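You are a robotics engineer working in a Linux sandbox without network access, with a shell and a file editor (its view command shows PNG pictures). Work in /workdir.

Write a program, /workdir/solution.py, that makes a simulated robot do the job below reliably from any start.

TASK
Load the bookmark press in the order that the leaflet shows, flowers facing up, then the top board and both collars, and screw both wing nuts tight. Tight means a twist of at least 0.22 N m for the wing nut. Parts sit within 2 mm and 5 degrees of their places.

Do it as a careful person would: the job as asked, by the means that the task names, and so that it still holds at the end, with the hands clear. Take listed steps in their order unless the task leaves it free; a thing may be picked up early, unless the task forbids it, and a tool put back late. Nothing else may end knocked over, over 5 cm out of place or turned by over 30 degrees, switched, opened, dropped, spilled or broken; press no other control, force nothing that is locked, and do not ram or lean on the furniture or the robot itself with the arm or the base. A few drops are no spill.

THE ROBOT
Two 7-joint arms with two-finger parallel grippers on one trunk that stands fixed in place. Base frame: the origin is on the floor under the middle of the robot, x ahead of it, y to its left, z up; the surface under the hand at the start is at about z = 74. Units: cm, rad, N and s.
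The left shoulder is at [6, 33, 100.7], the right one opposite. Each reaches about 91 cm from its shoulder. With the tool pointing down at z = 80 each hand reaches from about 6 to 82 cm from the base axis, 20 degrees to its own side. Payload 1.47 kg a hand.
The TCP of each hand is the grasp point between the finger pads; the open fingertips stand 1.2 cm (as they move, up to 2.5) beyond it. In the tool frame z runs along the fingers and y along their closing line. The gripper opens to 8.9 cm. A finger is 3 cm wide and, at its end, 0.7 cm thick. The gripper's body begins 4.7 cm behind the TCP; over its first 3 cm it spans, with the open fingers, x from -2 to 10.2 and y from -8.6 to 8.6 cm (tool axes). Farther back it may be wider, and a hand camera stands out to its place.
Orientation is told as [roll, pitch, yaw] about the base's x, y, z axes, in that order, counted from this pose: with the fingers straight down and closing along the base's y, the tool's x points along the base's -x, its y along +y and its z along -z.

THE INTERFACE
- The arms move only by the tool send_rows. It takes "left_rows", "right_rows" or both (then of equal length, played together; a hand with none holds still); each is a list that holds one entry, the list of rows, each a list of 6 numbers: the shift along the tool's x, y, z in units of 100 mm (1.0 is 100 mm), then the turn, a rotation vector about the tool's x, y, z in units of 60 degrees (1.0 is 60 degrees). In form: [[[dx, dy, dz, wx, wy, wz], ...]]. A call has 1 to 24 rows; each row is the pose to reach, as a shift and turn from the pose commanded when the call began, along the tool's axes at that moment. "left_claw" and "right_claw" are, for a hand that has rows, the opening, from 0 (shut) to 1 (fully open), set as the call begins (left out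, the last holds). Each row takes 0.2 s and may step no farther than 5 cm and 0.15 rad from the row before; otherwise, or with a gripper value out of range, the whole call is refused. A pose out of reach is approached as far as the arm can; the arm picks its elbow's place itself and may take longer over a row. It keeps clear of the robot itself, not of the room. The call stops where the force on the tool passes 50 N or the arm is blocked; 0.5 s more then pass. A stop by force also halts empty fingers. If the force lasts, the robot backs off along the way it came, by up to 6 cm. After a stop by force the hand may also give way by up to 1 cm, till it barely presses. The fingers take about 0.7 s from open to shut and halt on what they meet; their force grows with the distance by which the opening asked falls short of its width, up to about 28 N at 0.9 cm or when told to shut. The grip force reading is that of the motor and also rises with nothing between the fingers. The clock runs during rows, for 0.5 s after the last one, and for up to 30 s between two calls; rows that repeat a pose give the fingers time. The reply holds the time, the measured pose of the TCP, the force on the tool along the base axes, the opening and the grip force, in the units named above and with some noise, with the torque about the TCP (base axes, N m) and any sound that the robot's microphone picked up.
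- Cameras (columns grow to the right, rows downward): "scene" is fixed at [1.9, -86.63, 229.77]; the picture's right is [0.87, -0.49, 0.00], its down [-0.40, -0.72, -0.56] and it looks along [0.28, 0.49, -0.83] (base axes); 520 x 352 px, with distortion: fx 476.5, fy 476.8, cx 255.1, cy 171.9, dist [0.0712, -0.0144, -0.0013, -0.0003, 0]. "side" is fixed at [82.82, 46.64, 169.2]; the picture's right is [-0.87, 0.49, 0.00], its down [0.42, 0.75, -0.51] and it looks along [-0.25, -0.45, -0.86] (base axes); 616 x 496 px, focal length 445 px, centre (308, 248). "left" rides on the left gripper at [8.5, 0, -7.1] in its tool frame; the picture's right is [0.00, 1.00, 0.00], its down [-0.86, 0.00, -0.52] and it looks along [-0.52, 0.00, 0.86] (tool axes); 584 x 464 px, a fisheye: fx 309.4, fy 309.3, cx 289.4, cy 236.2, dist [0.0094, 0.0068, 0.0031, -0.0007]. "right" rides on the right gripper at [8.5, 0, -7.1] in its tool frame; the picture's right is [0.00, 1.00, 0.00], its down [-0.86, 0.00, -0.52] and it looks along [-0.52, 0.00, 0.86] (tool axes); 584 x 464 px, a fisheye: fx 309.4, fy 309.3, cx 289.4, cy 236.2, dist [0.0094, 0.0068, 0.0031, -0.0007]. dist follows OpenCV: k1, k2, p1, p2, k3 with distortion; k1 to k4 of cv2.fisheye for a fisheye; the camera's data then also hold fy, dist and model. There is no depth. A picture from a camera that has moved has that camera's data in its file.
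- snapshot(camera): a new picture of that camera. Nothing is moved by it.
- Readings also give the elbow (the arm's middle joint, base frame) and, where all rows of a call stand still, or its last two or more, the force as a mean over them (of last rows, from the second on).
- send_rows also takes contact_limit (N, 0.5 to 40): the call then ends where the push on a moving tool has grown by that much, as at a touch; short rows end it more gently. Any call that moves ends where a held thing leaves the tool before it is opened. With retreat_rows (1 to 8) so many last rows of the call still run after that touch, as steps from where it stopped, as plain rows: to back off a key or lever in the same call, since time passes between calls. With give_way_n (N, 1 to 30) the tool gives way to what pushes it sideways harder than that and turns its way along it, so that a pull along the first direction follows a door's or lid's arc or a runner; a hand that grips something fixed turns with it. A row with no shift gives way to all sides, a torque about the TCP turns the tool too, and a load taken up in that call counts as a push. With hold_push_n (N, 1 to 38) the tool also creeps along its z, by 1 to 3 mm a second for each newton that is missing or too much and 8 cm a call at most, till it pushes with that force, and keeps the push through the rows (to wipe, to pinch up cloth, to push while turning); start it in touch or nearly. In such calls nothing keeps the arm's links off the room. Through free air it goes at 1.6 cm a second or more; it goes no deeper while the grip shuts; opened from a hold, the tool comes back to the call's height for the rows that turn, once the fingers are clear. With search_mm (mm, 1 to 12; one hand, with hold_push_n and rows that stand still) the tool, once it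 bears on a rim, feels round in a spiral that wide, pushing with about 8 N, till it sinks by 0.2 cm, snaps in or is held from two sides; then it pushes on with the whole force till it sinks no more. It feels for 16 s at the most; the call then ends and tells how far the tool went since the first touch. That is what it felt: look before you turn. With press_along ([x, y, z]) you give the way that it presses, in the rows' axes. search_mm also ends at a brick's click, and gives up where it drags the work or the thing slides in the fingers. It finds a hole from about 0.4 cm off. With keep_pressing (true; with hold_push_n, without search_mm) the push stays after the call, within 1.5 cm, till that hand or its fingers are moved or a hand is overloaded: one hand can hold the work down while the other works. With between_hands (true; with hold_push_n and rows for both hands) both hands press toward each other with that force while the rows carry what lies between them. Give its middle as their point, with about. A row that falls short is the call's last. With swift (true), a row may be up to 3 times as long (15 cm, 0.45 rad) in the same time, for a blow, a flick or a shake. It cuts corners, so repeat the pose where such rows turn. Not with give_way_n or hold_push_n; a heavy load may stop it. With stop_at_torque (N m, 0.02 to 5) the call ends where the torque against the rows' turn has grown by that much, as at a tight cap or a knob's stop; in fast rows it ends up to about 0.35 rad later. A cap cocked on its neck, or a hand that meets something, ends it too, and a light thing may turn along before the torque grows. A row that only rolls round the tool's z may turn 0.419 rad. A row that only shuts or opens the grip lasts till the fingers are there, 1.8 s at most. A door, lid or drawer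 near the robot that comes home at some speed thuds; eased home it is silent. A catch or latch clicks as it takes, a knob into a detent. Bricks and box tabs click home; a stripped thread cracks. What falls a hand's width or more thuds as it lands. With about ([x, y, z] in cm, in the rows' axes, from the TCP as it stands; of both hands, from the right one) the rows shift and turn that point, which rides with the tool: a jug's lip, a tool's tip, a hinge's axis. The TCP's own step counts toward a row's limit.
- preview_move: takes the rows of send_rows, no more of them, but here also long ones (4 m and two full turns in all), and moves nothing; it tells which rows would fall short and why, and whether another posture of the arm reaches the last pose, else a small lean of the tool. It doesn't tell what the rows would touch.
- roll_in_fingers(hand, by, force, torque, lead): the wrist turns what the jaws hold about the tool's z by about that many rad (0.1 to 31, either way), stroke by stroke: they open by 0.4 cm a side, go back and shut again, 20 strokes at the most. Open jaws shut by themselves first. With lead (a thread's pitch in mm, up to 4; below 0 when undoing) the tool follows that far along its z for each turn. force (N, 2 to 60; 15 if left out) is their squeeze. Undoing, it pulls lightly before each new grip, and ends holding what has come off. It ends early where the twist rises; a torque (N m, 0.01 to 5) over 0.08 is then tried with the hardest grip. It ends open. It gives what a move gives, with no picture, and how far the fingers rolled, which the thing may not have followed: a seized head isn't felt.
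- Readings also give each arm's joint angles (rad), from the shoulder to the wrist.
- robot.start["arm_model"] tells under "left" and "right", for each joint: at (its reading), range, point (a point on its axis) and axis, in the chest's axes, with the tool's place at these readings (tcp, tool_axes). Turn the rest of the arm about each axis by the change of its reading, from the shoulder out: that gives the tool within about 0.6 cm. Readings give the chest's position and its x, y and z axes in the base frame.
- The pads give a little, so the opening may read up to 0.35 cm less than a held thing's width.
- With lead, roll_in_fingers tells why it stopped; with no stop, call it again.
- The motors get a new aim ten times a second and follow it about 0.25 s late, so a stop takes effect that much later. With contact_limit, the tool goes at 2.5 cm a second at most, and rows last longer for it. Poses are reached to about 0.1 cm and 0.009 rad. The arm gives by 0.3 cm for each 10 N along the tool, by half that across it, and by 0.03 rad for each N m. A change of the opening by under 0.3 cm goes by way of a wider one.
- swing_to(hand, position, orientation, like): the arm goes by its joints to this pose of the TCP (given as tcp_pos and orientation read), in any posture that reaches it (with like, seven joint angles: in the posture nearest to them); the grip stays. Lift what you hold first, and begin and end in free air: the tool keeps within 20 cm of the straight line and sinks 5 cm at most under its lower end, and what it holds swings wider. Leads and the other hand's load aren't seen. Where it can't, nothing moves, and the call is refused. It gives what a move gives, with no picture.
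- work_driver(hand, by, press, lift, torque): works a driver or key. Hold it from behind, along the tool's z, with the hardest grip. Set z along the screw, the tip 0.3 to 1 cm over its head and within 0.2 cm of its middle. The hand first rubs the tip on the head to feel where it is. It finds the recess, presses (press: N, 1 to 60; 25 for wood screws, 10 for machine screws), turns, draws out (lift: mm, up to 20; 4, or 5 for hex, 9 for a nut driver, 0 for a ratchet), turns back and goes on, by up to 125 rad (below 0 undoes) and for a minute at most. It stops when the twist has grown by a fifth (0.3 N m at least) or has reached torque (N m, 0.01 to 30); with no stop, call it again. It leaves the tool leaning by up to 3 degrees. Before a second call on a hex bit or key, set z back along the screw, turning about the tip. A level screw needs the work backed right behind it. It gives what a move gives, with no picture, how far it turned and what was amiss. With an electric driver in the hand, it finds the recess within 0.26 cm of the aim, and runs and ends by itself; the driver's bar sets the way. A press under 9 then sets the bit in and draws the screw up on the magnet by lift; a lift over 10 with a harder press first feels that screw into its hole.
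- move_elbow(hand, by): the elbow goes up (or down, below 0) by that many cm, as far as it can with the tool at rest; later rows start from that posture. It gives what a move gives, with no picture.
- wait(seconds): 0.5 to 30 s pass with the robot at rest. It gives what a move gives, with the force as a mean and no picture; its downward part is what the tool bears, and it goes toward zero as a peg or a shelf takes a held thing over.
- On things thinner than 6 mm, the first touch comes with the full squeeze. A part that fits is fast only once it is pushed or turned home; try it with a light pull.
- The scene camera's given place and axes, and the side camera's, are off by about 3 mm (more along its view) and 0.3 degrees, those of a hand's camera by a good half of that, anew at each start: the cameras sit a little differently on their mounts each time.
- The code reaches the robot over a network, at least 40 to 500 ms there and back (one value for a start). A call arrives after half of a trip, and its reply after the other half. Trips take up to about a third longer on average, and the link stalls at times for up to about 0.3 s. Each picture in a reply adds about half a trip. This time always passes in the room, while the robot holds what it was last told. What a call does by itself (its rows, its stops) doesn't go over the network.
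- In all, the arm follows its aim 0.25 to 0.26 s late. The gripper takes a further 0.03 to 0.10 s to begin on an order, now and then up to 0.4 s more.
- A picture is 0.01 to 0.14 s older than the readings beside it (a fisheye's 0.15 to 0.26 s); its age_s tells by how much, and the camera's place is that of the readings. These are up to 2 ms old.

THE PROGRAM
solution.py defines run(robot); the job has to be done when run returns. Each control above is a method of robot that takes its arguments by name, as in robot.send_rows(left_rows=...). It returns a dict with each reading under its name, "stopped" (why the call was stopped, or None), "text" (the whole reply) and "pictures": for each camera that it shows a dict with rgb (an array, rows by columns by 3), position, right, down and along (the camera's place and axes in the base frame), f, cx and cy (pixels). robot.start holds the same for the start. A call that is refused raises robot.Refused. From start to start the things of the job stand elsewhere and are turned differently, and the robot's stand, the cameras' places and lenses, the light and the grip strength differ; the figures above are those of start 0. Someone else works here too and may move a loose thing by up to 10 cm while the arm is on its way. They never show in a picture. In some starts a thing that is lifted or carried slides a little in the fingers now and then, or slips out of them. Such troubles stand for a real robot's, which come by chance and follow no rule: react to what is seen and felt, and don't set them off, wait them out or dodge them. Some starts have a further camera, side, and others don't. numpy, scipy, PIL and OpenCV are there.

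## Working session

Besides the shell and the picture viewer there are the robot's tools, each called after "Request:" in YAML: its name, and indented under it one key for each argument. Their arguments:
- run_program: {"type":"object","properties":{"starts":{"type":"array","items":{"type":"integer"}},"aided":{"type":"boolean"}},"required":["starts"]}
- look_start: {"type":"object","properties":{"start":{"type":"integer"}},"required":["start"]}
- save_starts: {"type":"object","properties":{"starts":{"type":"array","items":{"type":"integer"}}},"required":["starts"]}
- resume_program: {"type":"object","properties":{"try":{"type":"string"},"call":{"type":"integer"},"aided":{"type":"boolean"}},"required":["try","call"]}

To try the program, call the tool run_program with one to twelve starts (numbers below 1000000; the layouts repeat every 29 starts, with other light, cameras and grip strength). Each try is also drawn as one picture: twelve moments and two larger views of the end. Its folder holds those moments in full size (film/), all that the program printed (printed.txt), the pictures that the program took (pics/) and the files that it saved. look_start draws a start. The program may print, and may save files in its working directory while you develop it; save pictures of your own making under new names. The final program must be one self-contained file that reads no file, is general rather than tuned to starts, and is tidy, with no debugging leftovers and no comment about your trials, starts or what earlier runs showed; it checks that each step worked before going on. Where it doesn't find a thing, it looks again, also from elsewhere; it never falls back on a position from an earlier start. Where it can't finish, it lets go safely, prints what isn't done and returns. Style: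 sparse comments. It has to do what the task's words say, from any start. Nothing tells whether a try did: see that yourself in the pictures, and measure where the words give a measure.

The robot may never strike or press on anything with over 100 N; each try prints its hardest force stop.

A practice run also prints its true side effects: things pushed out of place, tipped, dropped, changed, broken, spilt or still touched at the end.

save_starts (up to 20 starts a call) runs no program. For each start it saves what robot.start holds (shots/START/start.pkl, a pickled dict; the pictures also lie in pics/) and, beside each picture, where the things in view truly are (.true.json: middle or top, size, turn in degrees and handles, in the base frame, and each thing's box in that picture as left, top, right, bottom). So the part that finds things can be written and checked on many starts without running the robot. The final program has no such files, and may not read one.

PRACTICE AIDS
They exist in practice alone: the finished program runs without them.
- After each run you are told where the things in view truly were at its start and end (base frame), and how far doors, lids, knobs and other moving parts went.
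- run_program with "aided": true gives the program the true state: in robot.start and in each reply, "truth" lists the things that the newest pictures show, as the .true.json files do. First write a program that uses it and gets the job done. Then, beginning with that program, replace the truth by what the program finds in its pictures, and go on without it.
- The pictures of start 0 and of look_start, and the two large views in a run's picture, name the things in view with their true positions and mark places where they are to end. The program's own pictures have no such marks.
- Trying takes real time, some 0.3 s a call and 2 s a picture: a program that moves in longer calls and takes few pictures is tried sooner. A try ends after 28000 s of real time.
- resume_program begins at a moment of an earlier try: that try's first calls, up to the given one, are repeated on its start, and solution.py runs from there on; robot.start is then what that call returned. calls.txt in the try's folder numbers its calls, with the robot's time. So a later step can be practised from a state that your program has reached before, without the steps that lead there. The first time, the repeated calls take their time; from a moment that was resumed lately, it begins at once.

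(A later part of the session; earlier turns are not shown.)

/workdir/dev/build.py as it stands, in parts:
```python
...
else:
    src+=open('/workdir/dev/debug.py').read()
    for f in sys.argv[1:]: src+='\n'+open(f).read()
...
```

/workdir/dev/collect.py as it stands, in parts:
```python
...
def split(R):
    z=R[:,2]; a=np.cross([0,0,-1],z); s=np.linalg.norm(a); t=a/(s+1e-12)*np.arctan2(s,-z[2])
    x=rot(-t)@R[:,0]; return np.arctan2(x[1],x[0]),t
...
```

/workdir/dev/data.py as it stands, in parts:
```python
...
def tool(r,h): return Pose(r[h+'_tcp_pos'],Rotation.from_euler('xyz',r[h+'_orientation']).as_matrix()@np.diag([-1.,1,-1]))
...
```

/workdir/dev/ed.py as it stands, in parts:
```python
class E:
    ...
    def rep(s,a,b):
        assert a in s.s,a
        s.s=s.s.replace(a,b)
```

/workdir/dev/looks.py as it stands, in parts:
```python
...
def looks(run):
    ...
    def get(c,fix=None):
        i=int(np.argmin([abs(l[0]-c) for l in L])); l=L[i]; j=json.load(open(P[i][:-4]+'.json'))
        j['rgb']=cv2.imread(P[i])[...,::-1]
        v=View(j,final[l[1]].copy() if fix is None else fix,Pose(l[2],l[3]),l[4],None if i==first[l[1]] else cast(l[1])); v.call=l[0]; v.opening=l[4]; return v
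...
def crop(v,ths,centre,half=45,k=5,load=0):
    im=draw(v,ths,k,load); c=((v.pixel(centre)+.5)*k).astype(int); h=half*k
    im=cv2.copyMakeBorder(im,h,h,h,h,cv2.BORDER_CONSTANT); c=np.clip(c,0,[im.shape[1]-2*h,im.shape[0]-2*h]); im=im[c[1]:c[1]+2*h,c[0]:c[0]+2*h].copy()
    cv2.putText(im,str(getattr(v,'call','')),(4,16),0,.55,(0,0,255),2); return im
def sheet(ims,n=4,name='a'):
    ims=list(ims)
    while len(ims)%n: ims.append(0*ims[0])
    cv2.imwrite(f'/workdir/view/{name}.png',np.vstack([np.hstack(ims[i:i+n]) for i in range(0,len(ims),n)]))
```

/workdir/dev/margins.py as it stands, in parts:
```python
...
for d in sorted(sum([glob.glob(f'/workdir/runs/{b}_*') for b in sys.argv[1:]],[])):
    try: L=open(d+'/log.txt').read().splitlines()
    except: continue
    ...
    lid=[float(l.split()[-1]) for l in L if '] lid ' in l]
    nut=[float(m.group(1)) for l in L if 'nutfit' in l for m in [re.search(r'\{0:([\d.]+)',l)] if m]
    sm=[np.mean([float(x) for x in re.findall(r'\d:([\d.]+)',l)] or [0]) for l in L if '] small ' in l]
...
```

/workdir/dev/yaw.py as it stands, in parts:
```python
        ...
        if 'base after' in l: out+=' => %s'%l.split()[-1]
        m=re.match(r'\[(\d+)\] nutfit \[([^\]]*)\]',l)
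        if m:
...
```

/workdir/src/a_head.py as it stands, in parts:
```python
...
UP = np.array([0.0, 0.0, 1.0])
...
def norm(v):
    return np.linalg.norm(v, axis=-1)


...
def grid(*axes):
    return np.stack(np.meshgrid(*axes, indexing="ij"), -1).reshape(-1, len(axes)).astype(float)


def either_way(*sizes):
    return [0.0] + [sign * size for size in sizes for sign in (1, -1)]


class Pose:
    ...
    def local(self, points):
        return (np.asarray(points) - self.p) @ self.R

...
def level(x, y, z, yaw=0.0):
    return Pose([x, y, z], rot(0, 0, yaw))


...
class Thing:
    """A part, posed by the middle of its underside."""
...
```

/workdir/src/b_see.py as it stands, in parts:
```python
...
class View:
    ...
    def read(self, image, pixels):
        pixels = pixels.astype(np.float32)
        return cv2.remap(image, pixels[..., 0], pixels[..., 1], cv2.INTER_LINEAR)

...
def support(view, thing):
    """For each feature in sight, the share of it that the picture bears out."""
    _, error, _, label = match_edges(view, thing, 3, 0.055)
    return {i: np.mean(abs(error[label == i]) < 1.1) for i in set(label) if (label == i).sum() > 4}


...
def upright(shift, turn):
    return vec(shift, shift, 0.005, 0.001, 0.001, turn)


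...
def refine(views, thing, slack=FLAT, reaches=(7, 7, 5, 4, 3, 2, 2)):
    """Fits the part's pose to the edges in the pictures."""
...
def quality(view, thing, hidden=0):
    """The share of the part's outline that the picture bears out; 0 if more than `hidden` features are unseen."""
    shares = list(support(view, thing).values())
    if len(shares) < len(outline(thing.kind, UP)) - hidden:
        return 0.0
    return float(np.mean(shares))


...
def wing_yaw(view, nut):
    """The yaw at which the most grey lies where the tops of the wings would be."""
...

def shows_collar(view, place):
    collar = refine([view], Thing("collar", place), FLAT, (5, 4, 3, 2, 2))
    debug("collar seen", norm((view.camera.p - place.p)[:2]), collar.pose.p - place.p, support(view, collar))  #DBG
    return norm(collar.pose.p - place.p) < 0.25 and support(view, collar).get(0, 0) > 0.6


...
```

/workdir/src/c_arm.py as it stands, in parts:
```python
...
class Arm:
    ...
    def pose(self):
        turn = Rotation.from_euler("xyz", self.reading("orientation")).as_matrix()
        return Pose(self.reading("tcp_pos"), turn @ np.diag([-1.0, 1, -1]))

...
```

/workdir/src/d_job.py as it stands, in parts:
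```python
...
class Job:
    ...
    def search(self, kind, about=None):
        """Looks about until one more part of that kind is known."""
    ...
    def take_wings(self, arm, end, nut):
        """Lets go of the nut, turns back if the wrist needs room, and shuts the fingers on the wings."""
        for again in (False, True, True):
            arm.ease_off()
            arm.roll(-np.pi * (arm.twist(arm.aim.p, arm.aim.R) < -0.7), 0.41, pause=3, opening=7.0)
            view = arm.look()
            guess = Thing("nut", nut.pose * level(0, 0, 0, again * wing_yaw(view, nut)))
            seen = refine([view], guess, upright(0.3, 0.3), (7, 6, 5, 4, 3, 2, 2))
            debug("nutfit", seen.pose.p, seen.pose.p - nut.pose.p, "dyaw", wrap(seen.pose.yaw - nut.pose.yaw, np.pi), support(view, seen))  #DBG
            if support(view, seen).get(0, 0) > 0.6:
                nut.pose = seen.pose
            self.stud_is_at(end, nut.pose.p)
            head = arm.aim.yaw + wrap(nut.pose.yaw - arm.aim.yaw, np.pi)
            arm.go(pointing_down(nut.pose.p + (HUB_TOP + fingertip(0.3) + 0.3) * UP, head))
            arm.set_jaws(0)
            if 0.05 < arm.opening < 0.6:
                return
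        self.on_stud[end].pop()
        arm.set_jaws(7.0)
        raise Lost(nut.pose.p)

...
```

View /workdir/view/a.png

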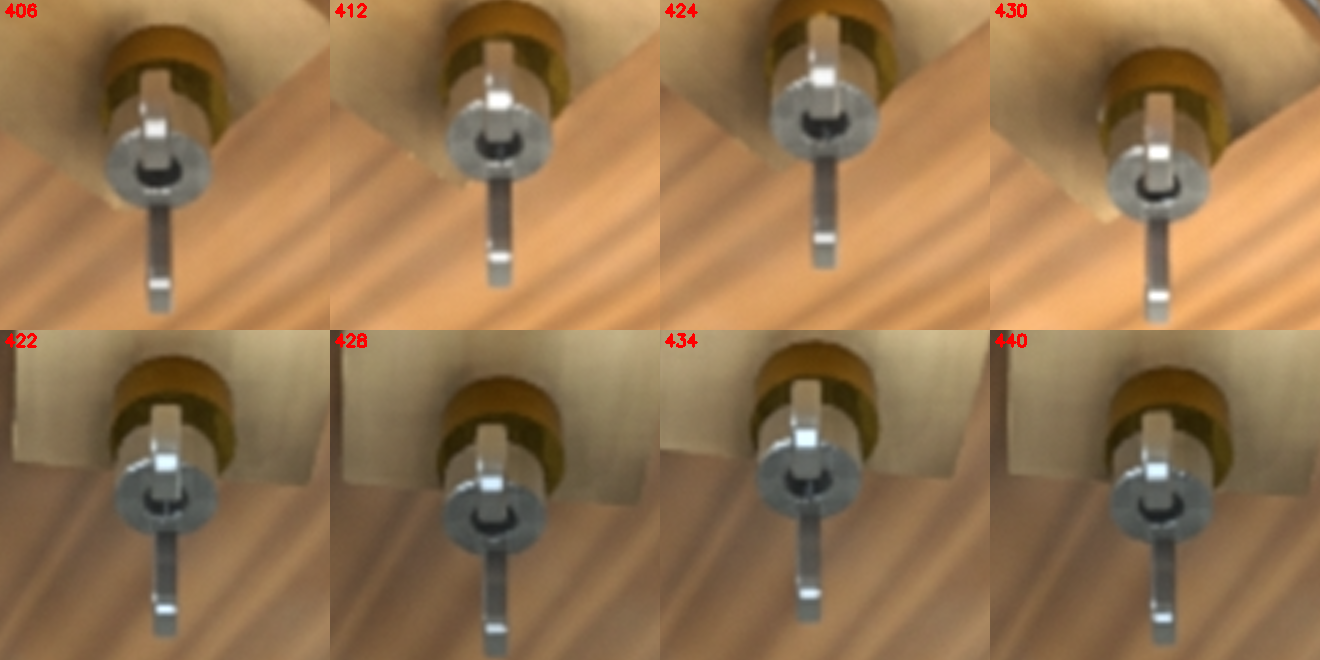

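```bash
cd /workdir && cat > dev/t.py <<'E'
from looks import *
import re
for d in sorted(glob.glob('/workdir/runs/028_*')+glob.glob('/workdir/runs/036_*')):
    g=looks(os.path.basename(d)); rows=[]
    for l in open(d+'/log.txt'):
        if 'nutfit' not in l: continue
        c=int(l[1:l.index(']')]); a,b=[np.array(x.split(),float) for x in re.findall(r'\[([^\]]*)\]',l)[1:3]]
        old=float(re.search(r'\{0:([\d.]+)',l).group(1))
        v=g(c); guess=level(*(a-b),v.tool.yaw)
        yaws=[0]
        fits=[refine([v],Thing('nut',guess*Pose([x,0,0])),upright(.3,.3),(7,6,5,4,3,2,2)) for x in either_way(.3,.6,.9)]
        seen=max(fits,key=lambda f:support(v,f).get(0,0)+quality(v,f,2))
        seen2=max(fits,key=lambda f:support(v,f).get(0,0))
        new=support(v,seen).get(0,0); rows.append((old,new,norm(seen.pose.p-a),norm(seen.pose.p-seen2.pose.p)))
        if new<0.7 or (old>0.6 and norm(seen.pose.p-a)>0.08) or rows[-1][3]>0.08: print('   ',c,old,new,seen.pose.p-a,seen2.pose.p-a,support(v,seen))
    if rows:
        r=np.array(rows); print(d[-14:],len(r),'old min',r[:,0].min(),'new min',r[:,1].min(),'max shift',r[:,2].max().round(2))
E
time python dev/t.py 2>&1 | sed 's/np.float64//g; s/np.int64//g' | cut -c1-200
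```

```text
s/028_start480 24 old min 0.85 new min 0.85 max shift 0.02
    517 0.8 0.75 [ 0.24  0.61 -0.  ] [-0. -0. -0.] {(0): (0.75), (1): (1.0), (2): (0.7142857142857143), (3): (0.6428571428571429)}
s/028_start481 24 old min 0.8 new min 0.75 max shift 0.66
    411 0.35 0.55 [0.42 0.65 0.  ] [0.42 0.65 0.  ] {(0): (0.55), (1): (0.5), (2): (0.07142857142857142), (3): (0.35714285714285715)}
s/028_start482 24 old min 0.35 new min 0.55 max shift 0.77
s/028_start483 24 old min 0.8 new min 0.875 max shift 0.04
s/028_start484 24 old min 0.775 new min 0.775 max shift 0.01
    418 0.65 0.925 [ 0.41 -0.47  0.  ] [ 0.4  -0.47  0.  ] {(0): (0.925), (1): (1.0), (2): (1.0), (3): (0.7857142857142857)}
    508 0.275 0.575 [ 0.42 -0.32  0.  ] [ 0.42 -0.32  0.  ] {(0): (0.575), (1): (0.8), (2): (0.7857142857142857), (3): (0.2857142857142857)}
s/028_start485 25 old min 0.075 new min 0.575 max shift 1.01
s/028_start486 24 old min 0.4 new min 0.875 max shift 0.42
s/028_start487 24 old min 0.8 new min 0.825 max shift 0.02
    410 0.725 0.725 [-0.  0.  0.] [ 0.05 -0.06 -0.  ] {(0): (0.725), (1): (1.0), (2): (1.0), (3): (0.6428571428571429)}
s/028_start488 24 old min 0.7 new min 0.725 max shift 0.07
    277 0.375 0.35 [-0.26  0.48 -0.  ] [ 0.54 -0.98 -0.  ] {(0): (0.35), (1): (0.5), (2): (0.5714285714285714), (3): (0.5714285714285714)}
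s/028_start489 24 old min 0.25 new min 0.35 max shift 0.59
    290 0.325 0.4 [ 0.33  0.44 -0.  ] [ 0.33  0.44 -0.  ] {(0): (0.4), (1): (0.6), (2): (0.5714285714285714), (3): (0.5714285714285714)}
s/028_start490 24 old min 0.325 new min 0.4 max shift 0.55
    516 0.725 0.675 [-0.35  0.48 -0.  ] [-0.  0.  0.] {(0): (0.675), (1): (0.8), (2): (0.8571428571428571), (3): (0.7857142857142857)}
s/028_start491 24 old min 0.725 new min 0.675 max shift 0.59
    384 0.55 0.625 [-0.28  0.53 -0.  ] [ 0.05 -0.03 -0.  ] {(0): (0.625), (1): (0.3), (2): (0.9285714285714286), (3): (0.7857142857142857)}
036_start10000 24 old min 0.175 new min 0.625 max shift 0.6
036_start10002 24 old min 0.875 new min 0.9 max shift 0.0
036_start10012 24 old min 0.875 new min 0.9 max shift 0.02
036_start10015 24 old min 0.825 new min 0.775 max shift 0.02
036_start10021 24 old min 0.25 new min 0.9 max shift 0.39
036_start10027 24 old min 0.875 new min 0.9 max shift 0.02
036_start10034 24 old min 0.9 new min 0.9 max shift 0.01
    390 0.325 0.45 [-0.56  0.79 -0.  ] [-0.56  0.79 -0.  ] {(0): (0.45), (1): (0.7), (2): (0.42857142857142855), (3): (0.5714285714285714)}
036_start10039 24 old min 0.325 new min 0.45 max shift 0.97
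    434 0.15 0.375 [-0.27  0.58  0.  ] [-0.27  0.58  0.  ] {(0): (0.375), (1): (0.7), (2): (0.5), (3): (0.5)}
036_start10091 24 old min 0.15 new min 0.375 max shift 0.64
036_start10093 24 old min 0.825 new min 0.825 max shift 0.01
s/036_start509 24 old min 0.475 new min 0.85 max shift 0.49
real	0m41.517s
user	0m39.587s
sys	0m1.301s
```

```bash
cd /workdir && cat > dev/t2.py <<'E'
from looks import *
import re
ims=[]
for run,c0 in (('028_start481',517),('028_start482',411),('028_start485',508),('028_start489',277),('028_start490',290),('036_start10000',384),('036_start10039',390),('036_start10091',434)):
    g=looks(run)
    for l in open(g.dir+'/log.txt'):
        if 'nutfit' not in l or not l.startswith(f'[{c0}]'): continue
        a,b=[np.array(x.split(),float) for x in re.findall(r'\[([^\]]*)\]',l)[1:3]]
        v=g(c0); guess=level(*(a-b),v.tool.yaw)
        ims.append(crop(v,[Thing('nut',guess)],guess.p+UP,55,3))
        out=[]
        for x in np.arange(-.9,.91,.15):
            f=refine([v],Thing('nut',guess*Pose([x,0,0])),upright(.3,.3),(5,4,3,2,2)); out.append(f'{guess.local(f.pose.p)[0]:.2f}:{support(v,f).get(0,0):.2f}')
        print(run,c0,*out)
sheet(ims,4)
E
python dev/t2.py
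```

```text
028_start481 517 -0.81:0.00 -0.73:0.03 -0.67:0.07 -0.13:0.93 -0.11:0.88 -0.10:0.85 -0.10:0.82 -0.08:0.78 0.38:0.35 0.55:0.72 0.56:0.72 0.69:0.40 0.93:0.35
028_start482 411 -0.98:0.10 -0.71:0.07 -0.60:0.12 -0.43:0.15 -0.28:0.28 -0.18:0.25 -0.05:0.25 0.23:0.25 0.29:0.35 0.34:0.33 0.63:0.17 0.84:0.40 0.87:0.53
028_start485 508 -0.88:0.38 -0.83:0.28 -0.55:0.20 -0.39:0.33 -0.31:0.35 -0.16:0.33 -0.08:0.20 0.17:0.23 0.29:0.30 0.47:0.28 0.56:0.33 0.69:0.28 0.85:0.15
028_start489 277 -0.92:0.25 -0.81:0.15 -0.55:0.12 -0.37:0.20 -0.31:0.20 -0.21:0.17 0.07:0.38 0.14:0.40 0.29:0.38 0.50:0.30 0.65:0.38 0.69:0.38 0.87:0.28
028_start490 290 -0.90:0.03 -0.77:0.15 -0.57:0.23 -0.51:0.23 -0.37:0.30 -0.26:0.20 0.08:0.23 0.17:0.28 0.26:0.28 0.41:0.25 0.67:0.25 0.73:0.30 0.89:0.47
036_start10000 384 -0.72:0.00 -0.66:0.03 -0.54:0.10 -0.52:0.12 -0.02:0.75 0.00:0.75 0.05:0.72 0.07:0.50 0.07:0.55 0.60:0.50 0.65:0.62 0.67:0.62 0.90:0.28
036_start10039 390 -0.90:0.12 -0.70:0.17 -0.67:0.20 -0.39:0.30 -0.35:0.35 -0.24:0.17 0.05:0.33 0.16:0.33 0.25:0.38 0.47:0.33 0.57:0.30 0.76:0.45 0.91:0.45
036_start10091 434 -0.97:0.15 -0.72:0.15 -0.63:0.12 -0.42:0.00 -0.30:0.17 -0.10:0.15 -0.03:0.17 0.06:0.25 0.24:0.07 0.55:0.38 0.61:0.40 0.66:0.30 0.96:0.23
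```

View /workdir/view/a.png

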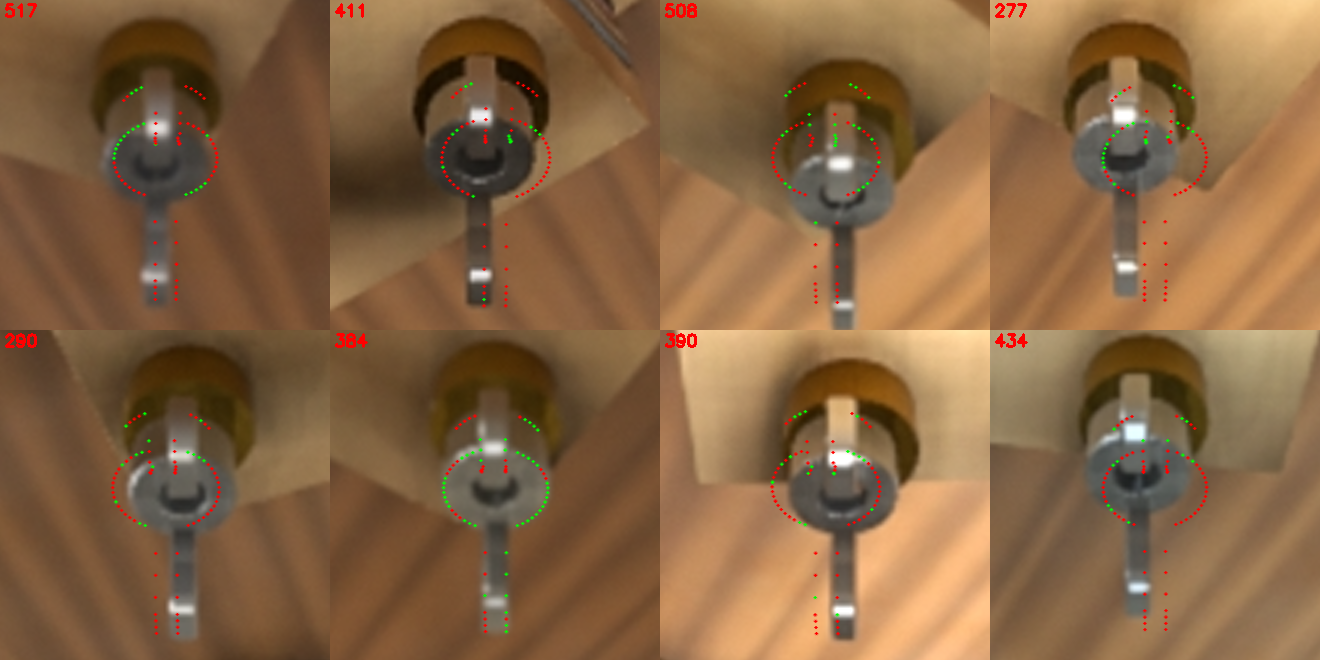

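```bash
cd /workdir && cat > dev/t.py <<'E'
from looks import *
import re
allrows=[]
for d in sorted(glob.glob('/workdir/runs/028_*')+glob.glob('/workdir/runs/036_*')+glob.glob('/workdir/runs/027_*')):
    g=looks(os.path.basename(d)); rows=[]
    for l in open(d+'/log.txt'):
        if 'nutfit' not in l: continue
        c=int(l[1:l.index(']')]); a,b=[np.array(x.split(),float) for x in re.findall(r'\[([^\]]*)\]',l)[1:3]]
        old=float(re.search(r'\{0:([\d.]+)',l).group(1))
        v=g(c); guess=level(*v.tool.p[:2],(a-b)[2],v.tool.yaw)
        fits=[refine([v],Thing('nut',guess*Pose([x,0,0])),upright(.3,.3),(6,5,4,3,2,2)) for x in either_way(.25,.5)]
        seen=max(fits,key=lambda f:support(v,f).get(0,0)-0.3*norm(f.pose.p-guess.p))
        new=support(v,seen).get(0,0); rows.append((old,new,norm(seen.pose.p-a),support(v,fits[0]).get(0,0),*guess.local(seen.pose.p)[:2]))
        if new<0.7 or (old>0.6 and norm(seen.pose.p-a)>0.08) or abs(rows[-1][4])>0.35: print('   ',c,old,new,seen.pose.p-a,guess.local(seen.pose.p),support(v,seen))
    if rows:
        allrows+=rows
        r=np.array(rows); print(d[-14:],len(r),'old min',r[:,0].min(),'new min',r[:,1].min(),'single',r[:,3].min(),'max off',abs(r[:,4:]).max(0))
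r=np.array(allrows); print(r[:,4:].mean(0),r[:,4:].std(0))
E
time python dev/t.py 2>&1 | sed 's/np.float64//g; s/np.int64//g' | cut -c1-200
```

```text
    528 0.925 0.4 [ 0.08  0.42 -0.  ] [ 0.51 -0.06 -0.  ] {(0): (0.4), (1): (0.3), (2): (0.5), (3): (0.5714285714285714)}
    819 1.0 0.425 [-0.01  0.4  -0.  ] [ 0.4   0.01 -0.  ] {(0): (0.425), (1): (0.3), (2): (0.5), (3): (0.5714285714285714)}
s/027_start463 24 old min 0.025 new min 0.4 single 0.15 max off [0.51 0.16]
    473 0.55 0.95 [ 0.26 -0.53  0.  ] [-0.44  0.    0.  ] {(0): (0.95), (1): (1.0), (2): (0.5714285714285714), (3): (0.7142857142857143)}
s/027_start466 12 old min 0.3 new min 0.775 single 0.525 max off [0.44 0.11]
s/027_start467 12 old min 0.9 new min 0.925 single 0.925 max off [0.24 0.12]
    529 0.375 1.0 [-0.15 -0.43  0.  ] [-0.36  0.03  0.  ] {(0): (1.0), (1): (0.8), (2): (0.8571428571428571), (3): (1.0)}
    553 0.325 0.975 [-0.14 -0.4   0.  ] [-0.42 -0.07  0.  ] {(0): (0.975), (1): (0.6), (2): (0.6428571428571429), (3): (0.8571428571428571)}
    601 0.875 0.575 [ 0.08 -0.02 -0.  ] [-0.25  0.13  0.  ] {(0): (0.575), (1): (0.5), (2): (0.7142857142857143), (3): (0.14285714285714285)}
    732 0.225 0.95 [ 0.28 -0.15  0.  ] [-0.38  0.05  0.  ] {(0): (0.95), (1): (1.0), (2): (1.0), (3): (0.6428571428571429)}
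s/027_start468 24 old min 0.225 new min 0.575 single 0.3 max off [0.42 0.16]
s/027_start470 24 old min 0.85 new min 0.875 single 0.875 max off [0.22 0.1 ]
    685 0.975 0.6363636363636364 [-0.06  0.19 -0.  ] [0.33 0.12 0.  ] {(0): (0.6363636363636364), (1): (0.5), (3): (0.6428571428571429)}
    691 0.975 0.23333333333333334 [-0.14 -0.07 -0.  ] [ 0.01 -0.    0.  ] {(0): (0.23333333333333334), (1): (0.5), (2): (0.5)}
    697 1.0 0.15 [-0.21 -0.09 -0.  ] [-0.01  0.03 -0.  ] {(0): (0.15), (1): (0.3), (2): (0.0), (3): (0.0)}
    703 1.0 0 [-0.33 -0.46 -0.  ] [-0.5  0.   0. ] {}
    709 1.0 0 [-0.1  -0.09 -0.  ] [0. 0. 0.] {}
    715 0.975 0.4 [-0.23 -0.21 -0.  ] [-0.24  0.06  0.  ] {(0): (0.4), (1): (0.3), (2): (0.42857142857142855), (3): (0.5714285714285714)}
    721 1.0 0.65 [-0.07  0.03 -0.  ] [-0.14 -0.08  0.  ] {(0): (0.65), (1): (1.0), (2): (0.7857142857142857), (3): (1.0)}
    727 0.975 0.925 [-0.24 -0.41 -0.  ] [-0.51  0.01  0.  ] {(0): (0.925), (1): (0.6), (2): (0.9285714285714286), (3): (0.35714285714285715)}
    733 1.0 0.95 [-0.26 -0.09  0.  ] [-0.19  0.11  0.  ] {(0): (0.95), (1): (0.4), (2): (0.5), (3): (0.2857142857142857)}
    739 0.925 0.925 [-0.13  0.02  0.  ] [-0.03  0.15  0.  ] {(0): (0.925), (1): (0.2), (2): (0.5), (3): (0.5)}
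    745 0.925 0.775 [-0.26  0.16 -0.  ] [0.06 0.18 0.  ] {(0): (0.775), (1): (0.4), (2): (0.14285714285714285), (3): (0.7142857142857143)}
    781 0.9 0.325 [ 0.07  0.04 -0.  ] [-0.01  0.04  0.  ] {(0): (0.325), (1): (0.3), (2): (0.0), (3): (0.42857142857142855)}
    895 0.975 0 [-0.07  0.16 -0.  ] [0. 0. 0.] {}
    901 0.975 0.5384615384615384 [ 0.36 -0.04 -0.  ] [ 0.06 -0.46  0.  ] {(0): (0.5384615384615384), (1): (0.8), (2): (0.0)}
    907 0.95 0 [-0.14  0.13 -0.  ] [0. 0. 0.] {}
    913 1.0 0 [ 0.01  0.05 -0.  ] [0. 0. 0.] {}
    919 1.0 0 [-0.03  0.11 -0.  ] [0. 0. 0.] {}
    925 1.0 0.425 [-0.    0.13 -0.  ] [ 0.02 -0.07 -0.  ] {(0): (0.425), (1): (0.4), (2): (0.5), (3): (0.5714285714285714)}
    931 0.95 0.225 [ 0.03  0.31 -0.  ] [ 0.31  0.04 -0.  ] {(0): (0.225), (1): (0.1), (2): (0.0), (3): (0.5714285714285714)}
    937 0.95 0.425 [-0.14  0.09 -0.  ] [ 0.11  0.11 -0.  ] {(0): (0.425), (1): (0.2), (2): (0.0), (3): (0.7142857142857143)}
    943 0.95 0.425 [-0.2 -0.1 -0. ] [-0.03  0.03 -0.  ] {(0): (0.425), (1): (0.3), (2): (0.35714285714285715), (3): (0.6428571428571429)}
    949 0.925 0.525 [-0.23  0.16 -0.  ] [0.21 0.09 0.  ] {(0): (0.525), (1): (0.4), (2): (0.5), (3): (0.7142857142857143)}
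    955 0.85 0.475 [-0.27 -0.14 -0.  ] [-0.03  0.07  0.  ] {(0): (0.475), (1): (0.4), (2): (0.5), (3): (0.2857142857142857)}
    991 0.475 0.375 [-0.05 -0.14 -0.  ] [ 0.28 -0.02 -0.  ] {(0): (0.375), (1): (0.7), (2): (0.07142857142857142), (3): (0.42857142857142855)}
s/027_start471 24 old min 0.475 new min 0.0 single 0.0 max off [0.51 0.46]
    457 0.675 1.0 [ 0.33 -0.53  0.  ] [-0.32  0.08  0.  ] {(0): (1.0), (1): (1.0), (2): (1.0), (3): (0.6428571428571429)}
    463 0.125 0.925 [-0.24  0.29  0.  ] [0.39 0.06 0.  ] {(0): (0.925), (1): (1.0), (2): (1.0), (3): (0.8571428571428571)}
    469 0.5 0.95 [ 0.35 -0.53  0.  ] [-0.79  0.02  0.  ] {(0): (0.95), (1): (1.0), (2): (1.0), (3): (0.8571428571428571)}
    481 0.45 0.725 [-0.3   0.47  0.  ] [ 0.56 -0.07  0.  ] {(0): (0.725), (1): (0.9), (2): (0.9285714285714286), (3): (0.5714285714285714)}
    493 0.5 0.9 [ 0.32 -0.53  0.  ] [-0.61  0.15  0.  ] {(0): (0.9), (1): (1.0), (2): (1.0), (3): (0.9285714285714286)}
s/027_start473 24 old min 0.125 new min 0.725 single 0.15 max off [0.79 0.17]
s/028_start480 24 old min 0.85 new min 0.85 single 0.825 max off [0.17 0.12]
s/028_start481 24 old min 0.8 new min 0.8 single 0.4 max off [0.22 0.15]
    322 0.975 0.2 [ 0.35  0.06 -0.  ] [-0.14 -0.04  0.  ] {(0): (0.2), (1): (0.4), (2): (0.35714285714285715), (3): (0.35714285714285715)}
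    471 0.975 0.325 [ 0.27  0.13 -0.  ] [ 0.04  0.   -0.  ] {(0): (0.325), (1): (0.4), (2): (0.07142857142857142), (3): (0.5714285714285714)}
s/028_start482 24 old min 0.35 new min 0.2 single 0.2 max off [0.29 0.16]
s/028_start483 24 old min 0.8 new min 0.875 single 0.875 max off [0.25 0.17]
s/028_start484 24 old min 0.775 new min 0.825 single 0.825 max off [0.16 0.15]
    406 1.0 1.0 [-0.  0.  0.] [0.35 0.03 0.  ] {(0): (1.0), (1): (1.0), (2): (1.0), (3): (0.35714285714285715)}
    412 0.1 0.95 [-0.35  0.49  0.  ] [ 0.41 -0.12  0.  ] {(0): (0.95), (1): (1.0), (2): (1.0), (3): (0.35714285714285715)}
    418 0.65 0.925 [ 0.4  -0.47  0.  ] [-0.32 -0.12  0.  ] {(0): (0.925), (1): (1.0), (2): (1.0), (3): (0.6428571428571429)}
    424 0.1 0.975 [-0.37  0.44  0.  ] [ 0.73 -0.01  0.  ] {(0): (0.975), (1): (1.0), (2): (1.0), (3): (0.6428571428571429)}
    430 0.475 0.925 [ 0.36 -0.41  0.  ] [-0.38 -0.02  0.  ] {(0): (0.925), (1): (1.0), (2): (1.0), (3): (0.7857142857142857)}
    436 0.125 1.0 [-0.38  0.44  0.  ] [ 0.61 -0.11  0.  ] {(0): (1.0), (1): (1.0), (2): (1.0), (3): (0.42857142857142855)}
    442 0.55 0.925 [ 0.45 -0.52  0.  ] [-0.64 -0.02  0.  ] {(0): (0.925), (1): (1.0), (2): (1.0), (3): (0.7857142857142857)}
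    448 0.175 0.825 [-0.24  0.55  0.  ] [ 0.75 -0.15  0.  ] {(0): (0.825), (1): (1.0), (2): (1.0), (3): (0.5714285714285714)}
    454 0.475 0.95 [ 0.66 -0.77  0.  ] [-0.75 -0.07  0.  ] {(0): (0.95), (1): (1.0), (2): (1.0), (3): (0.5714285714285714)}
    492 0.075 0.375 [ 1.13 -0.74  0.  ] [-0.3   0.05  0.  ] {(0): (0.375), (1): (0.3), (2): (0.5714285714285714), (3): (0.07142857142857142)}
    508 0.275 0.95 [ 0.47 -0.29  0.  ] [-0.62 -0.03  0.  ] {(0): (0.95), (1): (1.0), (2): (1.0), (3): (0.8571428571428571)}
s/028_start485 25 old min 0.075 new min 0.375 single 0.075 max off [0.75 0.17]
    606 0.95 0.375 [ 0.41  0.25 -0.  ] [0.03 0.02 0.  ] {(0): (0.375), (1): (0.2), (2): (0.5714285714285714), (3): (0.5)}
s/028_start486 24 old min 0.4 new min 0.375 single 0.375 max off [0.28 0.16]
s/028_start487 24 old min 0.8 new min 0.85 single 0.825 max off [0.18 0.1 ]
s/028_start488 24 old min 0.7 new min 0.825 single 0.7 max off [0.24 0.1 ]
    271 0.25 0.975 [ 0.14 -0.32  0.  ] [-0.36 -0.05  0.  ] {(0): (0.975), (1): (1.0), (2): (1.0), (3): (0.7857142857142857)}
s/028_start489 24 old min 0.25 new min 0.85 single 0.25 max off [0.36 0.18]
    463 0.425 0.725 [-0.21 -0.49  0.  ] [-0.39 -0.14  0.  ] {(0): (0.725), (1): (0.9), (2): (0.7142857142857143), (3): (0.07142857142857142)}
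s/028_start490 24 old min 0.325 new min 0.725 single 0.3 max off [0.39 0.14]
    606 0.925 0.275 [ 0.17 -0.02 -0.  ] [-0.02  0.1  -0.  ] {(0): (0.275), (1): (0.3), (2): (0.7142857142857143), (3): (0.21428571428571427)}
s/028_start491 24 old min 0.725 new min 0.275 single 0.275 max off [0.28 0.13]
    468 0.875 0.875 [-0.02  0.01  0.  ] [-0.47  0.03  0.  ] {(0): (0.875), (1): (1.0), (2): (0.7142857142857143), (3): (0.5714285714285714)}
036_start10000 24 old min 0.175 new min 0.75 single 0.275 max off [0.47 0.08]
036_start10002 24 old min 0.875 new min 0.875 single 0.825 max off [0.31 0.16]
    548 0.975 0.55 [ 0.34  0.22 -0.  ] [ 0.21 -0.03  0.  ] {(0): (0.55), (1): (0.4), (2): (0.35714285714285715), (3): (0.5)}
036_start10012 24 old min 0.875 new min 0.55 single 0.475 max off [0.21 0.11]
    267 0.875 0.675 [-0.04  0.01 -0.  ] [ 0.02 -0.12  0.  ] {(0): (0.675), (1): (0.7), (2): (0.8571428571428571), (3): (0.0)}
    465 0.925 0.375 [ 0.09  0.   -0.  ] [0.   0.13 0.  ] {(0): (0.375), (1): (0.5), (2): (0.7142857142857143), (3): (0.0)}
036_start10015 24 old min 0.825 new min 0.375 single 0.375 max off [0.18 0.16]
036_start10021 24 old min 0.25 new min 0.9 single 0.9 max off [0.28 0.11]
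    556 0.925 0.425 [ 0.36  0.22 -0.  ] [ 0.47 -0.07  0.  ] {(0): (0.425), (1): (0.3), (2): (0.2857142857142857), (3): (0.5)}
036_start10027 24 old min 0.875 new min 0.425 single 0.25 max off [0.47 0.15]
    360 0.9 0.4 [ 0.38  0.02 -0.  ] [ 0.06 -0.07 -0.  ] {(0): (0.4), (1): (0.4), (2): (0.5), (3): (0.5714285714285714)}
    521 0.95 0.5 [ 0.13  0.06 -0.  ] [0.06 0.1  0.  ] {(0): (0.5), (1): (0.5), (2): (0.6428571428571429), (3): (0.2857142857142857)}
036_start10034 24 old min 0.9 new min 0.4 single 0.4 max off [0.28 0.11]
036_start10039 24 old min 0.325 new min 0.925 single 0.9 max off [0.24 0.17]
    428 0.425 1.0 [ 0.24 -0.48  0.  ] [-0.4   0.02  0.  ] {(0): (1.0), (1): (1.0), (2): (1.0), (3): (0.5714285714285714)}
    440 0.95 0.975 [ 0.03 -0.02  0.  ] [-0.42 -0.01  0.  ] {(0): (0.975), (1): (1.0), (2): (1.0), (3): (0.5714285714285714)}
    452 0.325 0.975 [ 0.18 -0.36  0.  ] [-0.39 -0.04  0.  ] {(0): (0.975), (1): (0.8), (2): (0.9285714285714286), (3): (0.35714285714285715)}
036_start10091 24 old min 0.15 new min 0.875 single 0.35 max off [0.42 0.16]
036_start10093 24 old min 0.825 new min 0.875 single 0.825 max off [0.24 0.15]
    429 0.475 0.875 [-0.29 -0.39  0.  ] [-0.36 -0.05  0.  ] {(0): (0.875), (1): (1.0), (2): (1.0), (3): (0.8571428571428571)}
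s/036_start509 24 old min 0.475 new min 0.875 single 0.35 max off [0.36 0.1 ]
[-0.05  0.01] [0.17 0.07]
real	0m33.035s
user	0m30.926s
sys	0m1.867s
```

```bash
cd /workdir && grep -B6 -A3 "^\[322\] nutfit" runs/028_start482/log.txt | cut -c1-190; grep -B6 -A3 "^\[465\] nutfit" runs/036_start10015/log.txt | cut -c1-190; sed -i "s/for run,c0 in (.*/for run,c0 in (('028_start482',322),('028_start482',471),('028_start486',606),('028_start491',606),('036_start10015',465),('036_start10034',521),('036_start10034',360),('028_start485',492)):/; s/guess=level(\*(a-b),v.tool.yaw)/guess=level(*v.tool.p[:2],a[2],v.tool.yaw)/" dev/t2.py; python dev/t2.py
```

```text
[316]  mv r 3 [40.61 -3.08 83.98] err [0.32 0.38 1.09] op 0.35 F [-1.5 -0.9 19.8] Tz 0.03 sag 0.03 J7 1.45 {hold_push_n:19} 
[317]  mv r 3 [40.62 -3.07 83.98] err [0.24 0.3  0.83] op 0.35 F [-1.9 -0.9 13.4] Tz 0.05 sag 0.04 J7 1.45 {hold_push_n:13} 
[318]  mv r 3 [40.62 -3.07 83.98] err [0.16 0.21 0.48] op 0.35 F [-1.2  0.1  7.4] Tz 0.04 sag 0.04 J7 1.45 {hold_push_n:7} 
[319]  mv r 3 [40.62 -3.07 83.98] err [0.06 0.1  0.16] op 0.35 F [2.1 2.7 1.2] Tz 0.05 sag 0.03 J7 1.45 {hold_push_n:1.000} 
[320]  mv r 2 [40.63 -3.06 83.98] err [0.01 0.01 0.  ] op 0.35 F [-1.9 -1.1  1.7] Tz 0.00 sag 0.03 J7 1.46  
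[321]  mv r 11 [40.63 -2.98 83.88] err [ 0.01  0.09 -0.1 ] op 6.96 F [-0.5 -0.3 -0.4] Tz 0.03 sag 0.09 J7 -1.63 {right_claw:0.790} 
[322] nutfit [40.414 -3.104 80.465] [-0.005  0.046  0.001] dyaw 0.002 {0:0.975 1:1.000 2:0.643 3:1.000}
[323]  mv r 2 [40.39 -3.06 84.11] err [-0.02  0.04 -0.01] op 6.96 F [-0.8 -1.5 -0.1] Tz -0.01 sag 0.09 J7 -1.65  
[324]  mv r 4 [40.39 -3.07 84.1 ] err [-0.01  0.01 -0.01] op 0.36 F [ 0.6  0.4 -0.1] Tz -0.05 sag 0.09 J7 -1.65 {right_claw:0.000} 
[325]  mv r 3 [40.39 -3.07 84.1 ] err [ 0.08  0.11 -0.01] op 0.36 F [-0.1 -1.5  5.3] Tz 0.02 sag 0.09 J7 -1.65 {hold_push_n:6} 
[459]  mv l 3 [62.88 10.71 83.83] err [ 0.85 -0.1   1.11] op 0.42 F [ 3.7  0.4 19.5] Tz 0.03 sag 0.27 J7 -1.33 {hold_push_n:19} 
[460]  mv l 3 [62.89 10.7  83.83] err [ 0.63 -0.06  0.81] op 0.42 F [ 0.6  1.2 14.3] Tz 0.05 sag 0.28 J7 -1.33 {hold_push_n:13} 
[461]  mv l 3 [62.91 10.7  83.83] err [ 0.49 -0.02  0.52] op 0.42 F [0.1 0.2 7.7] Tz 0.04 sag 0.27 J7 -1.33 {hold_push_n:7} 
[462]  mv l 3 [62.92 10.7  83.83] err [0.35 0.03 0.17] op 0.42 F [ 4.3 -0.6  2.1] Tz 0.07 sag 0.28 J7 -1.33 {hold_push_n:1.000} 
[463]  mv l 2 [62.99 10.67 83.84] err [ 0.07 -0.03  0.01] op 0.42 F [-3.3  2.4  5.6] Tz -0.06 sag 0.31 J7 -1.34  
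[464]  mv l 11 [63.05 10.61 83.67] err [ 0.13 -0.09 -0.16] op 7.09 F [ 0.5 -0.2  0.1] Tz 0.01 sag 0.09 J7 1.57 {left_claw:0.790} 
[465] nutfit [62.832 10.652 80.467] [0.019 0.032 0.001] dyaw -0.030 {0:0.925 1:1.000 2:0.500 3:0.643}
[466]  mv l 2 [62.96 10.54 84.07] err [ 0.13 -0.11 -0.06] op 7.09 F [ 0.1 -0.1  0.9] Tz -0.01 sag 0.11 J7 1.55  
[467]  mv l 4 [62.94 10.56 84.04] err [ 0.06 -0.05 -0.04] op 0.32 F [-1.7  0.5  0.8] Tz 0.02 sag 0.11 J7 1.55 {left_claw:0.000} 
[468]  mv l 3 [62.92 10.57 84.04] err [ 0.24 -0.1  -0.03] op 0.32 F [-0.1 -0.4  4.7] Tz 0.00 sag 0.10 J7 1.55 {hold_push_n:6} 
028_start482 322 -0.90:0.15 -0.73:0.15 -0.62:0.12 -0.49:0.23 -0.35:0.12 -0.14:0.20 -0.12:0.17 0.22:0.38 0.34:0.30 0.42:0.38 0.58:0.23 0.74:0.23 0.82:0.47
028_start482 471 -0.89:0.15 -0.78:0.17 -0.61:0.23 -0.42:0.25 -0.35:0.28 -0.02:0.33 0.04:0.30 0.14:0.38 0.30:0.23 0.49:0.25 0.58:0.40 0.71:0.38 0.88:0.25
028_start486 606 -0.91:0.15 -0.72:0.25 -0.63:0.28 -0.52:0.23 -0.22:0.12 -0.14:0.25 0.03:0.42 0.09:0.28 0.32:0.28 0.43:0.40 0.63:0.25 0.77:0.38 0.83:0.28
028_start491 606 -0.92:0.10 -0.66:0.05 -0.61:0.15 -0.49:0.10 -0.29:0.15 -0.09:0.30 -0.05:0.33 0.21:0.23 0.35:0.35 0.44:0.35 0.58:0.20 0.69:0.25 0.89:0.35
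036_start10015 465 -0.98:0.07 -0.73:0.05 -0.56:0.07 -0.41:0.25 -0.27:0.28 -0.23:0.23 0.06:0.38 0.24:0.35 0.29:0.33 0.44:0.33 0.52:0.28 0.80:0.20 0.90:0.28
036_start10034 521 -0.93:0.10 -0.73:0.17 -0.56:0.20 -0.40:0.30 -0.31:0.45 -0.25:0.35 0.08:0.33 0.14:0.33 0.29:0.35 0.40:0.15 0.71:0.50 0.76:0.55 0.78:0.55
036_start10034 360 -0.91:0.17 -0.82:0.17 -0.55:0.17 -0.45:0.30 -0.35:0.23 -0.06:0.25 0.03:0.35 0.16:0.35 0.28:0.20 0.46:0.28 0.60:0.47 0.72:0.40 0.87:0.35
028_start485 492 -0.90:0.68 -0.70:0.28 -0.59:0.38 -0.53:0.30 -0.31:0.42 -0.22:0.25 0.05:0.30 0.10:0.30 0.29:0.23 0.55:0.38 0.70:0.35 0.72:0.53 0.77:0.42
```

View /workdir/view/a.png

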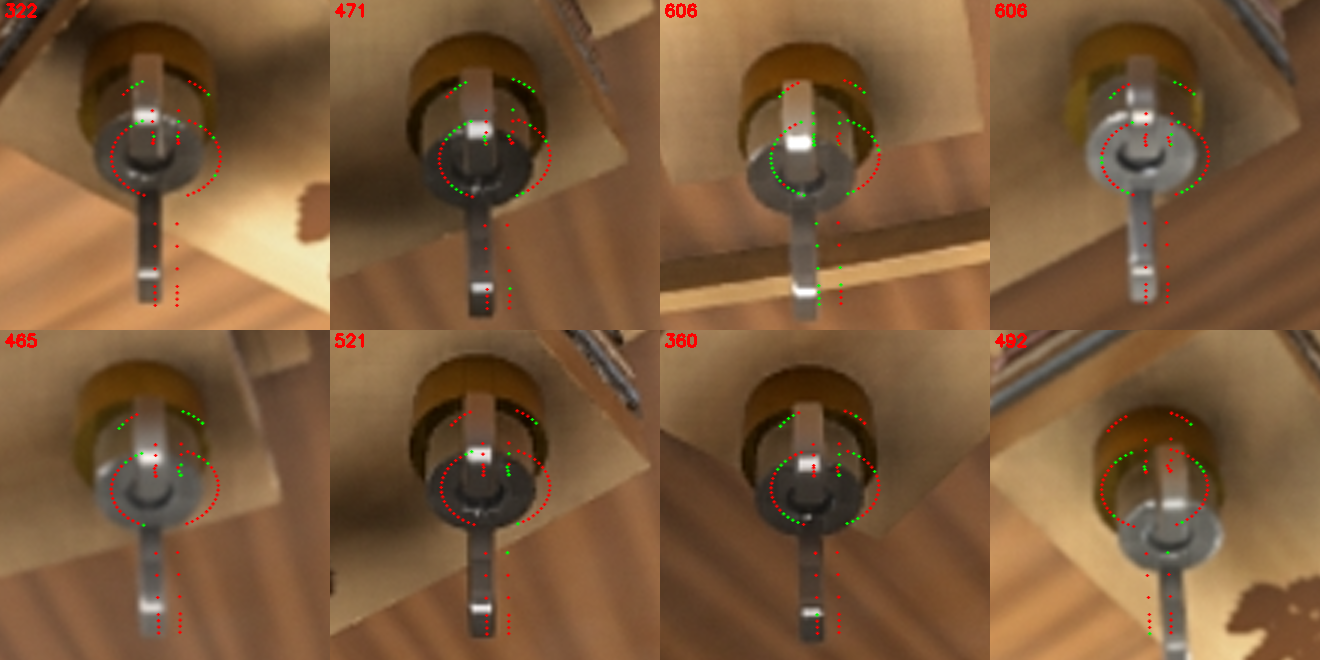

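```bash
cd /workdir && python - <<'E'
s=open('dev/t.py').read()
s=s.replace("guess=level(*v.tool.p[:2],(a-b)[2],v.tool.yaw)","guess=level(*(a-b),v.tool.yaw)")
s=s.replace("guess*Pose([x,0,0])),upright(.3,.3),(6,5,4,3,2,2)) for x in either_way(.25,.5)]","guess*Pose(shift)),upright(.3,.3),(6,5,4,3,2,2)) for shift in grid(either_way(.3,.6),either_way(.2,.4),[0])]")
s=s.replace(" or abs(rows[-1][4])>0.35","").replace("    g=looks(","    if '471' in d: continue\n    g=looks(")
open('dev/t.py','w').write(s)
E
time python dev/t.py 2>&1 | sed 's/np.float64//g; s/np.int64//g' | cut -c1-150
```

```text
s/027_start463 24 old min 0.025 new min 0.825 single 0.1 max off [0.23 0.44]
s/027_start466 12 old min 0.3 new min 0.825 single 0.175 max off [0.39 0.22]
s/027_start467 12 old min 0.9 new min 0.925 single 0.925 max off [0.23 0.14]
s/027_start468 24 old min 0.225 new min 0.825 single 0.25 max off [0.41 0.23]
s/027_start470 24 old min 0.85 new min 0.9 single 0.875 max off [0.28 0.14]
    457 0.675 1.0 [ 0.33 -0.53  0.  ] [-0.39 -0.04  0.  ] {(0): (1.0), (1): (1.0), (2): (1.0), (3): (0.6428571428571429)}
s/027_start473 24 old min 0.125 new min 0.725 single 0.175 max off [0.7  0.21]
s/028_start480 24 old min 0.85 new min 0.875 single 0.825 max off [0.13 0.2 ]
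s/028_start481 24 old min 0.8 new min 0.85 single 0.7 max off [0.24 0.17]
s/028_start482 24 old min 0.35 new min 0.8 single 0.3 max off [0.29 0.22]
s/028_start483 24 old min 0.8 new min 0.875 single 0.8 max off [0.35 0.19]
s/028_start484 24 old min 0.775 new min 0.85 single 0.825 max off [0.23 0.1 ]
    418 0.65 0.925 [ 0.4  -0.47  0.  ] [-0.64 -0.11  0.  ] {(0): (0.925), (1): (1.0), (2): (1.0), (3): (0.7142857142857143)}
s/028_start485 25 old min 0.075 new min 0.875 single 0.075 max off [0.93 0.22]
s/028_start486 24 old min 0.4 new min 0.925 single 0.375 max off [0.33 0.14]
s/028_start487 24 old min 0.8 new min 0.85 single 0.825 max off [0.21 0.15]
s/028_start488 24 old min 0.7 new min 0.825 single 0.35 max off [0.29 0.2 ]
s/028_start489 24 old min 0.25 new min 0.875 single 0.3 max off [0.39 0.43]
s/028_start490 24 old min 0.325 new min 0.8 single 0.35 max off [0.56 0.22]
s/028_start491 24 old min 0.725 new min 0.775 single 0.6 max off [0.31 0.22]
036_start10000 24 old min 0.175 new min 0.775 single 0.2 max off [0.43 0.18]
036_start10002 24 old min 0.875 new min 0.9 single 0.9 max off [0.31 0.15]
036_start10012 24 old min 0.875 new min 0.9 single 0.875 max off [0.15 0.18]
036_start10015 24 old min 0.825 new min 0.8 single 0.65 max off [0.11 0.16]
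036_start10021 24 old min 0.25 new min 0.9 single 0.275 max off [0.33 0.14]
036_start10027 24 old min 0.875 new min 0.9 single 0.825 max off [0.36 0.16]
036_start10034 24 old min 0.9 new min 0.9 single 0.875 max off [0.23 0.13]
036_start10039 24 old min 0.325 new min 0.9 single 0.3 max off [0.34 0.25]
036_start10091 24 old min 0.15 new min 0.9 single 0.15 max off [0.41 0.25]
036_start10093 24 old min 0.825 new min 0.85 single 0.825 max off [0.28 0.13]
s/036_start509 24 old min 0.475 new min 0.85 single 0.225 max off [0.43 0.17]
[-0.05  0.02] [0.17 0.08]
real	1m41.690s
user	1m39.930s
sys	0m1.530s
```

```bash
cd /workdir && python - <<'E'
import sys; sys.path.insert(0,'/workdir/dev')
from ed import E
with E('src/d_job.py') as e:
    e.rep('''            guess = Thing("nut", nut.pose * level(0, 0, 0, again * wing_yaw(view, nut)))
            seen = refine([view], guess, upright(0.3, 0.3), (7, 6, 5, 4, 3, 2, 2))
''','''            seen = nut_near(view, nut.pose * level(0, 0, 0, again * wing_yaw(view, nut)))
''')
with E('src/b_see.py') as e:
    e.rep('''def shows_collar(''','''def nut_near(view, place):
    guesses = (Thing("nut", place * Pose(shift)) for shift in grid(either_way(0.3, 0.6), either_way(0.2, 0.4), [0]))
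    fits = (refine([view], guess, upright(0.3, 0.3), (6, 5, 4, 3, 2, 2)) for guess in guesses)
    return max(fits, key=lambda nut: support(view, nut).get(0, 0) - 0.3 * norm(nut.pose.p - place.p))


def shows_collar(''')
E
python dev/build.py && python -c "import ast;ast.parse(open('solution.py').read())"
```

```text
2034 lines
```

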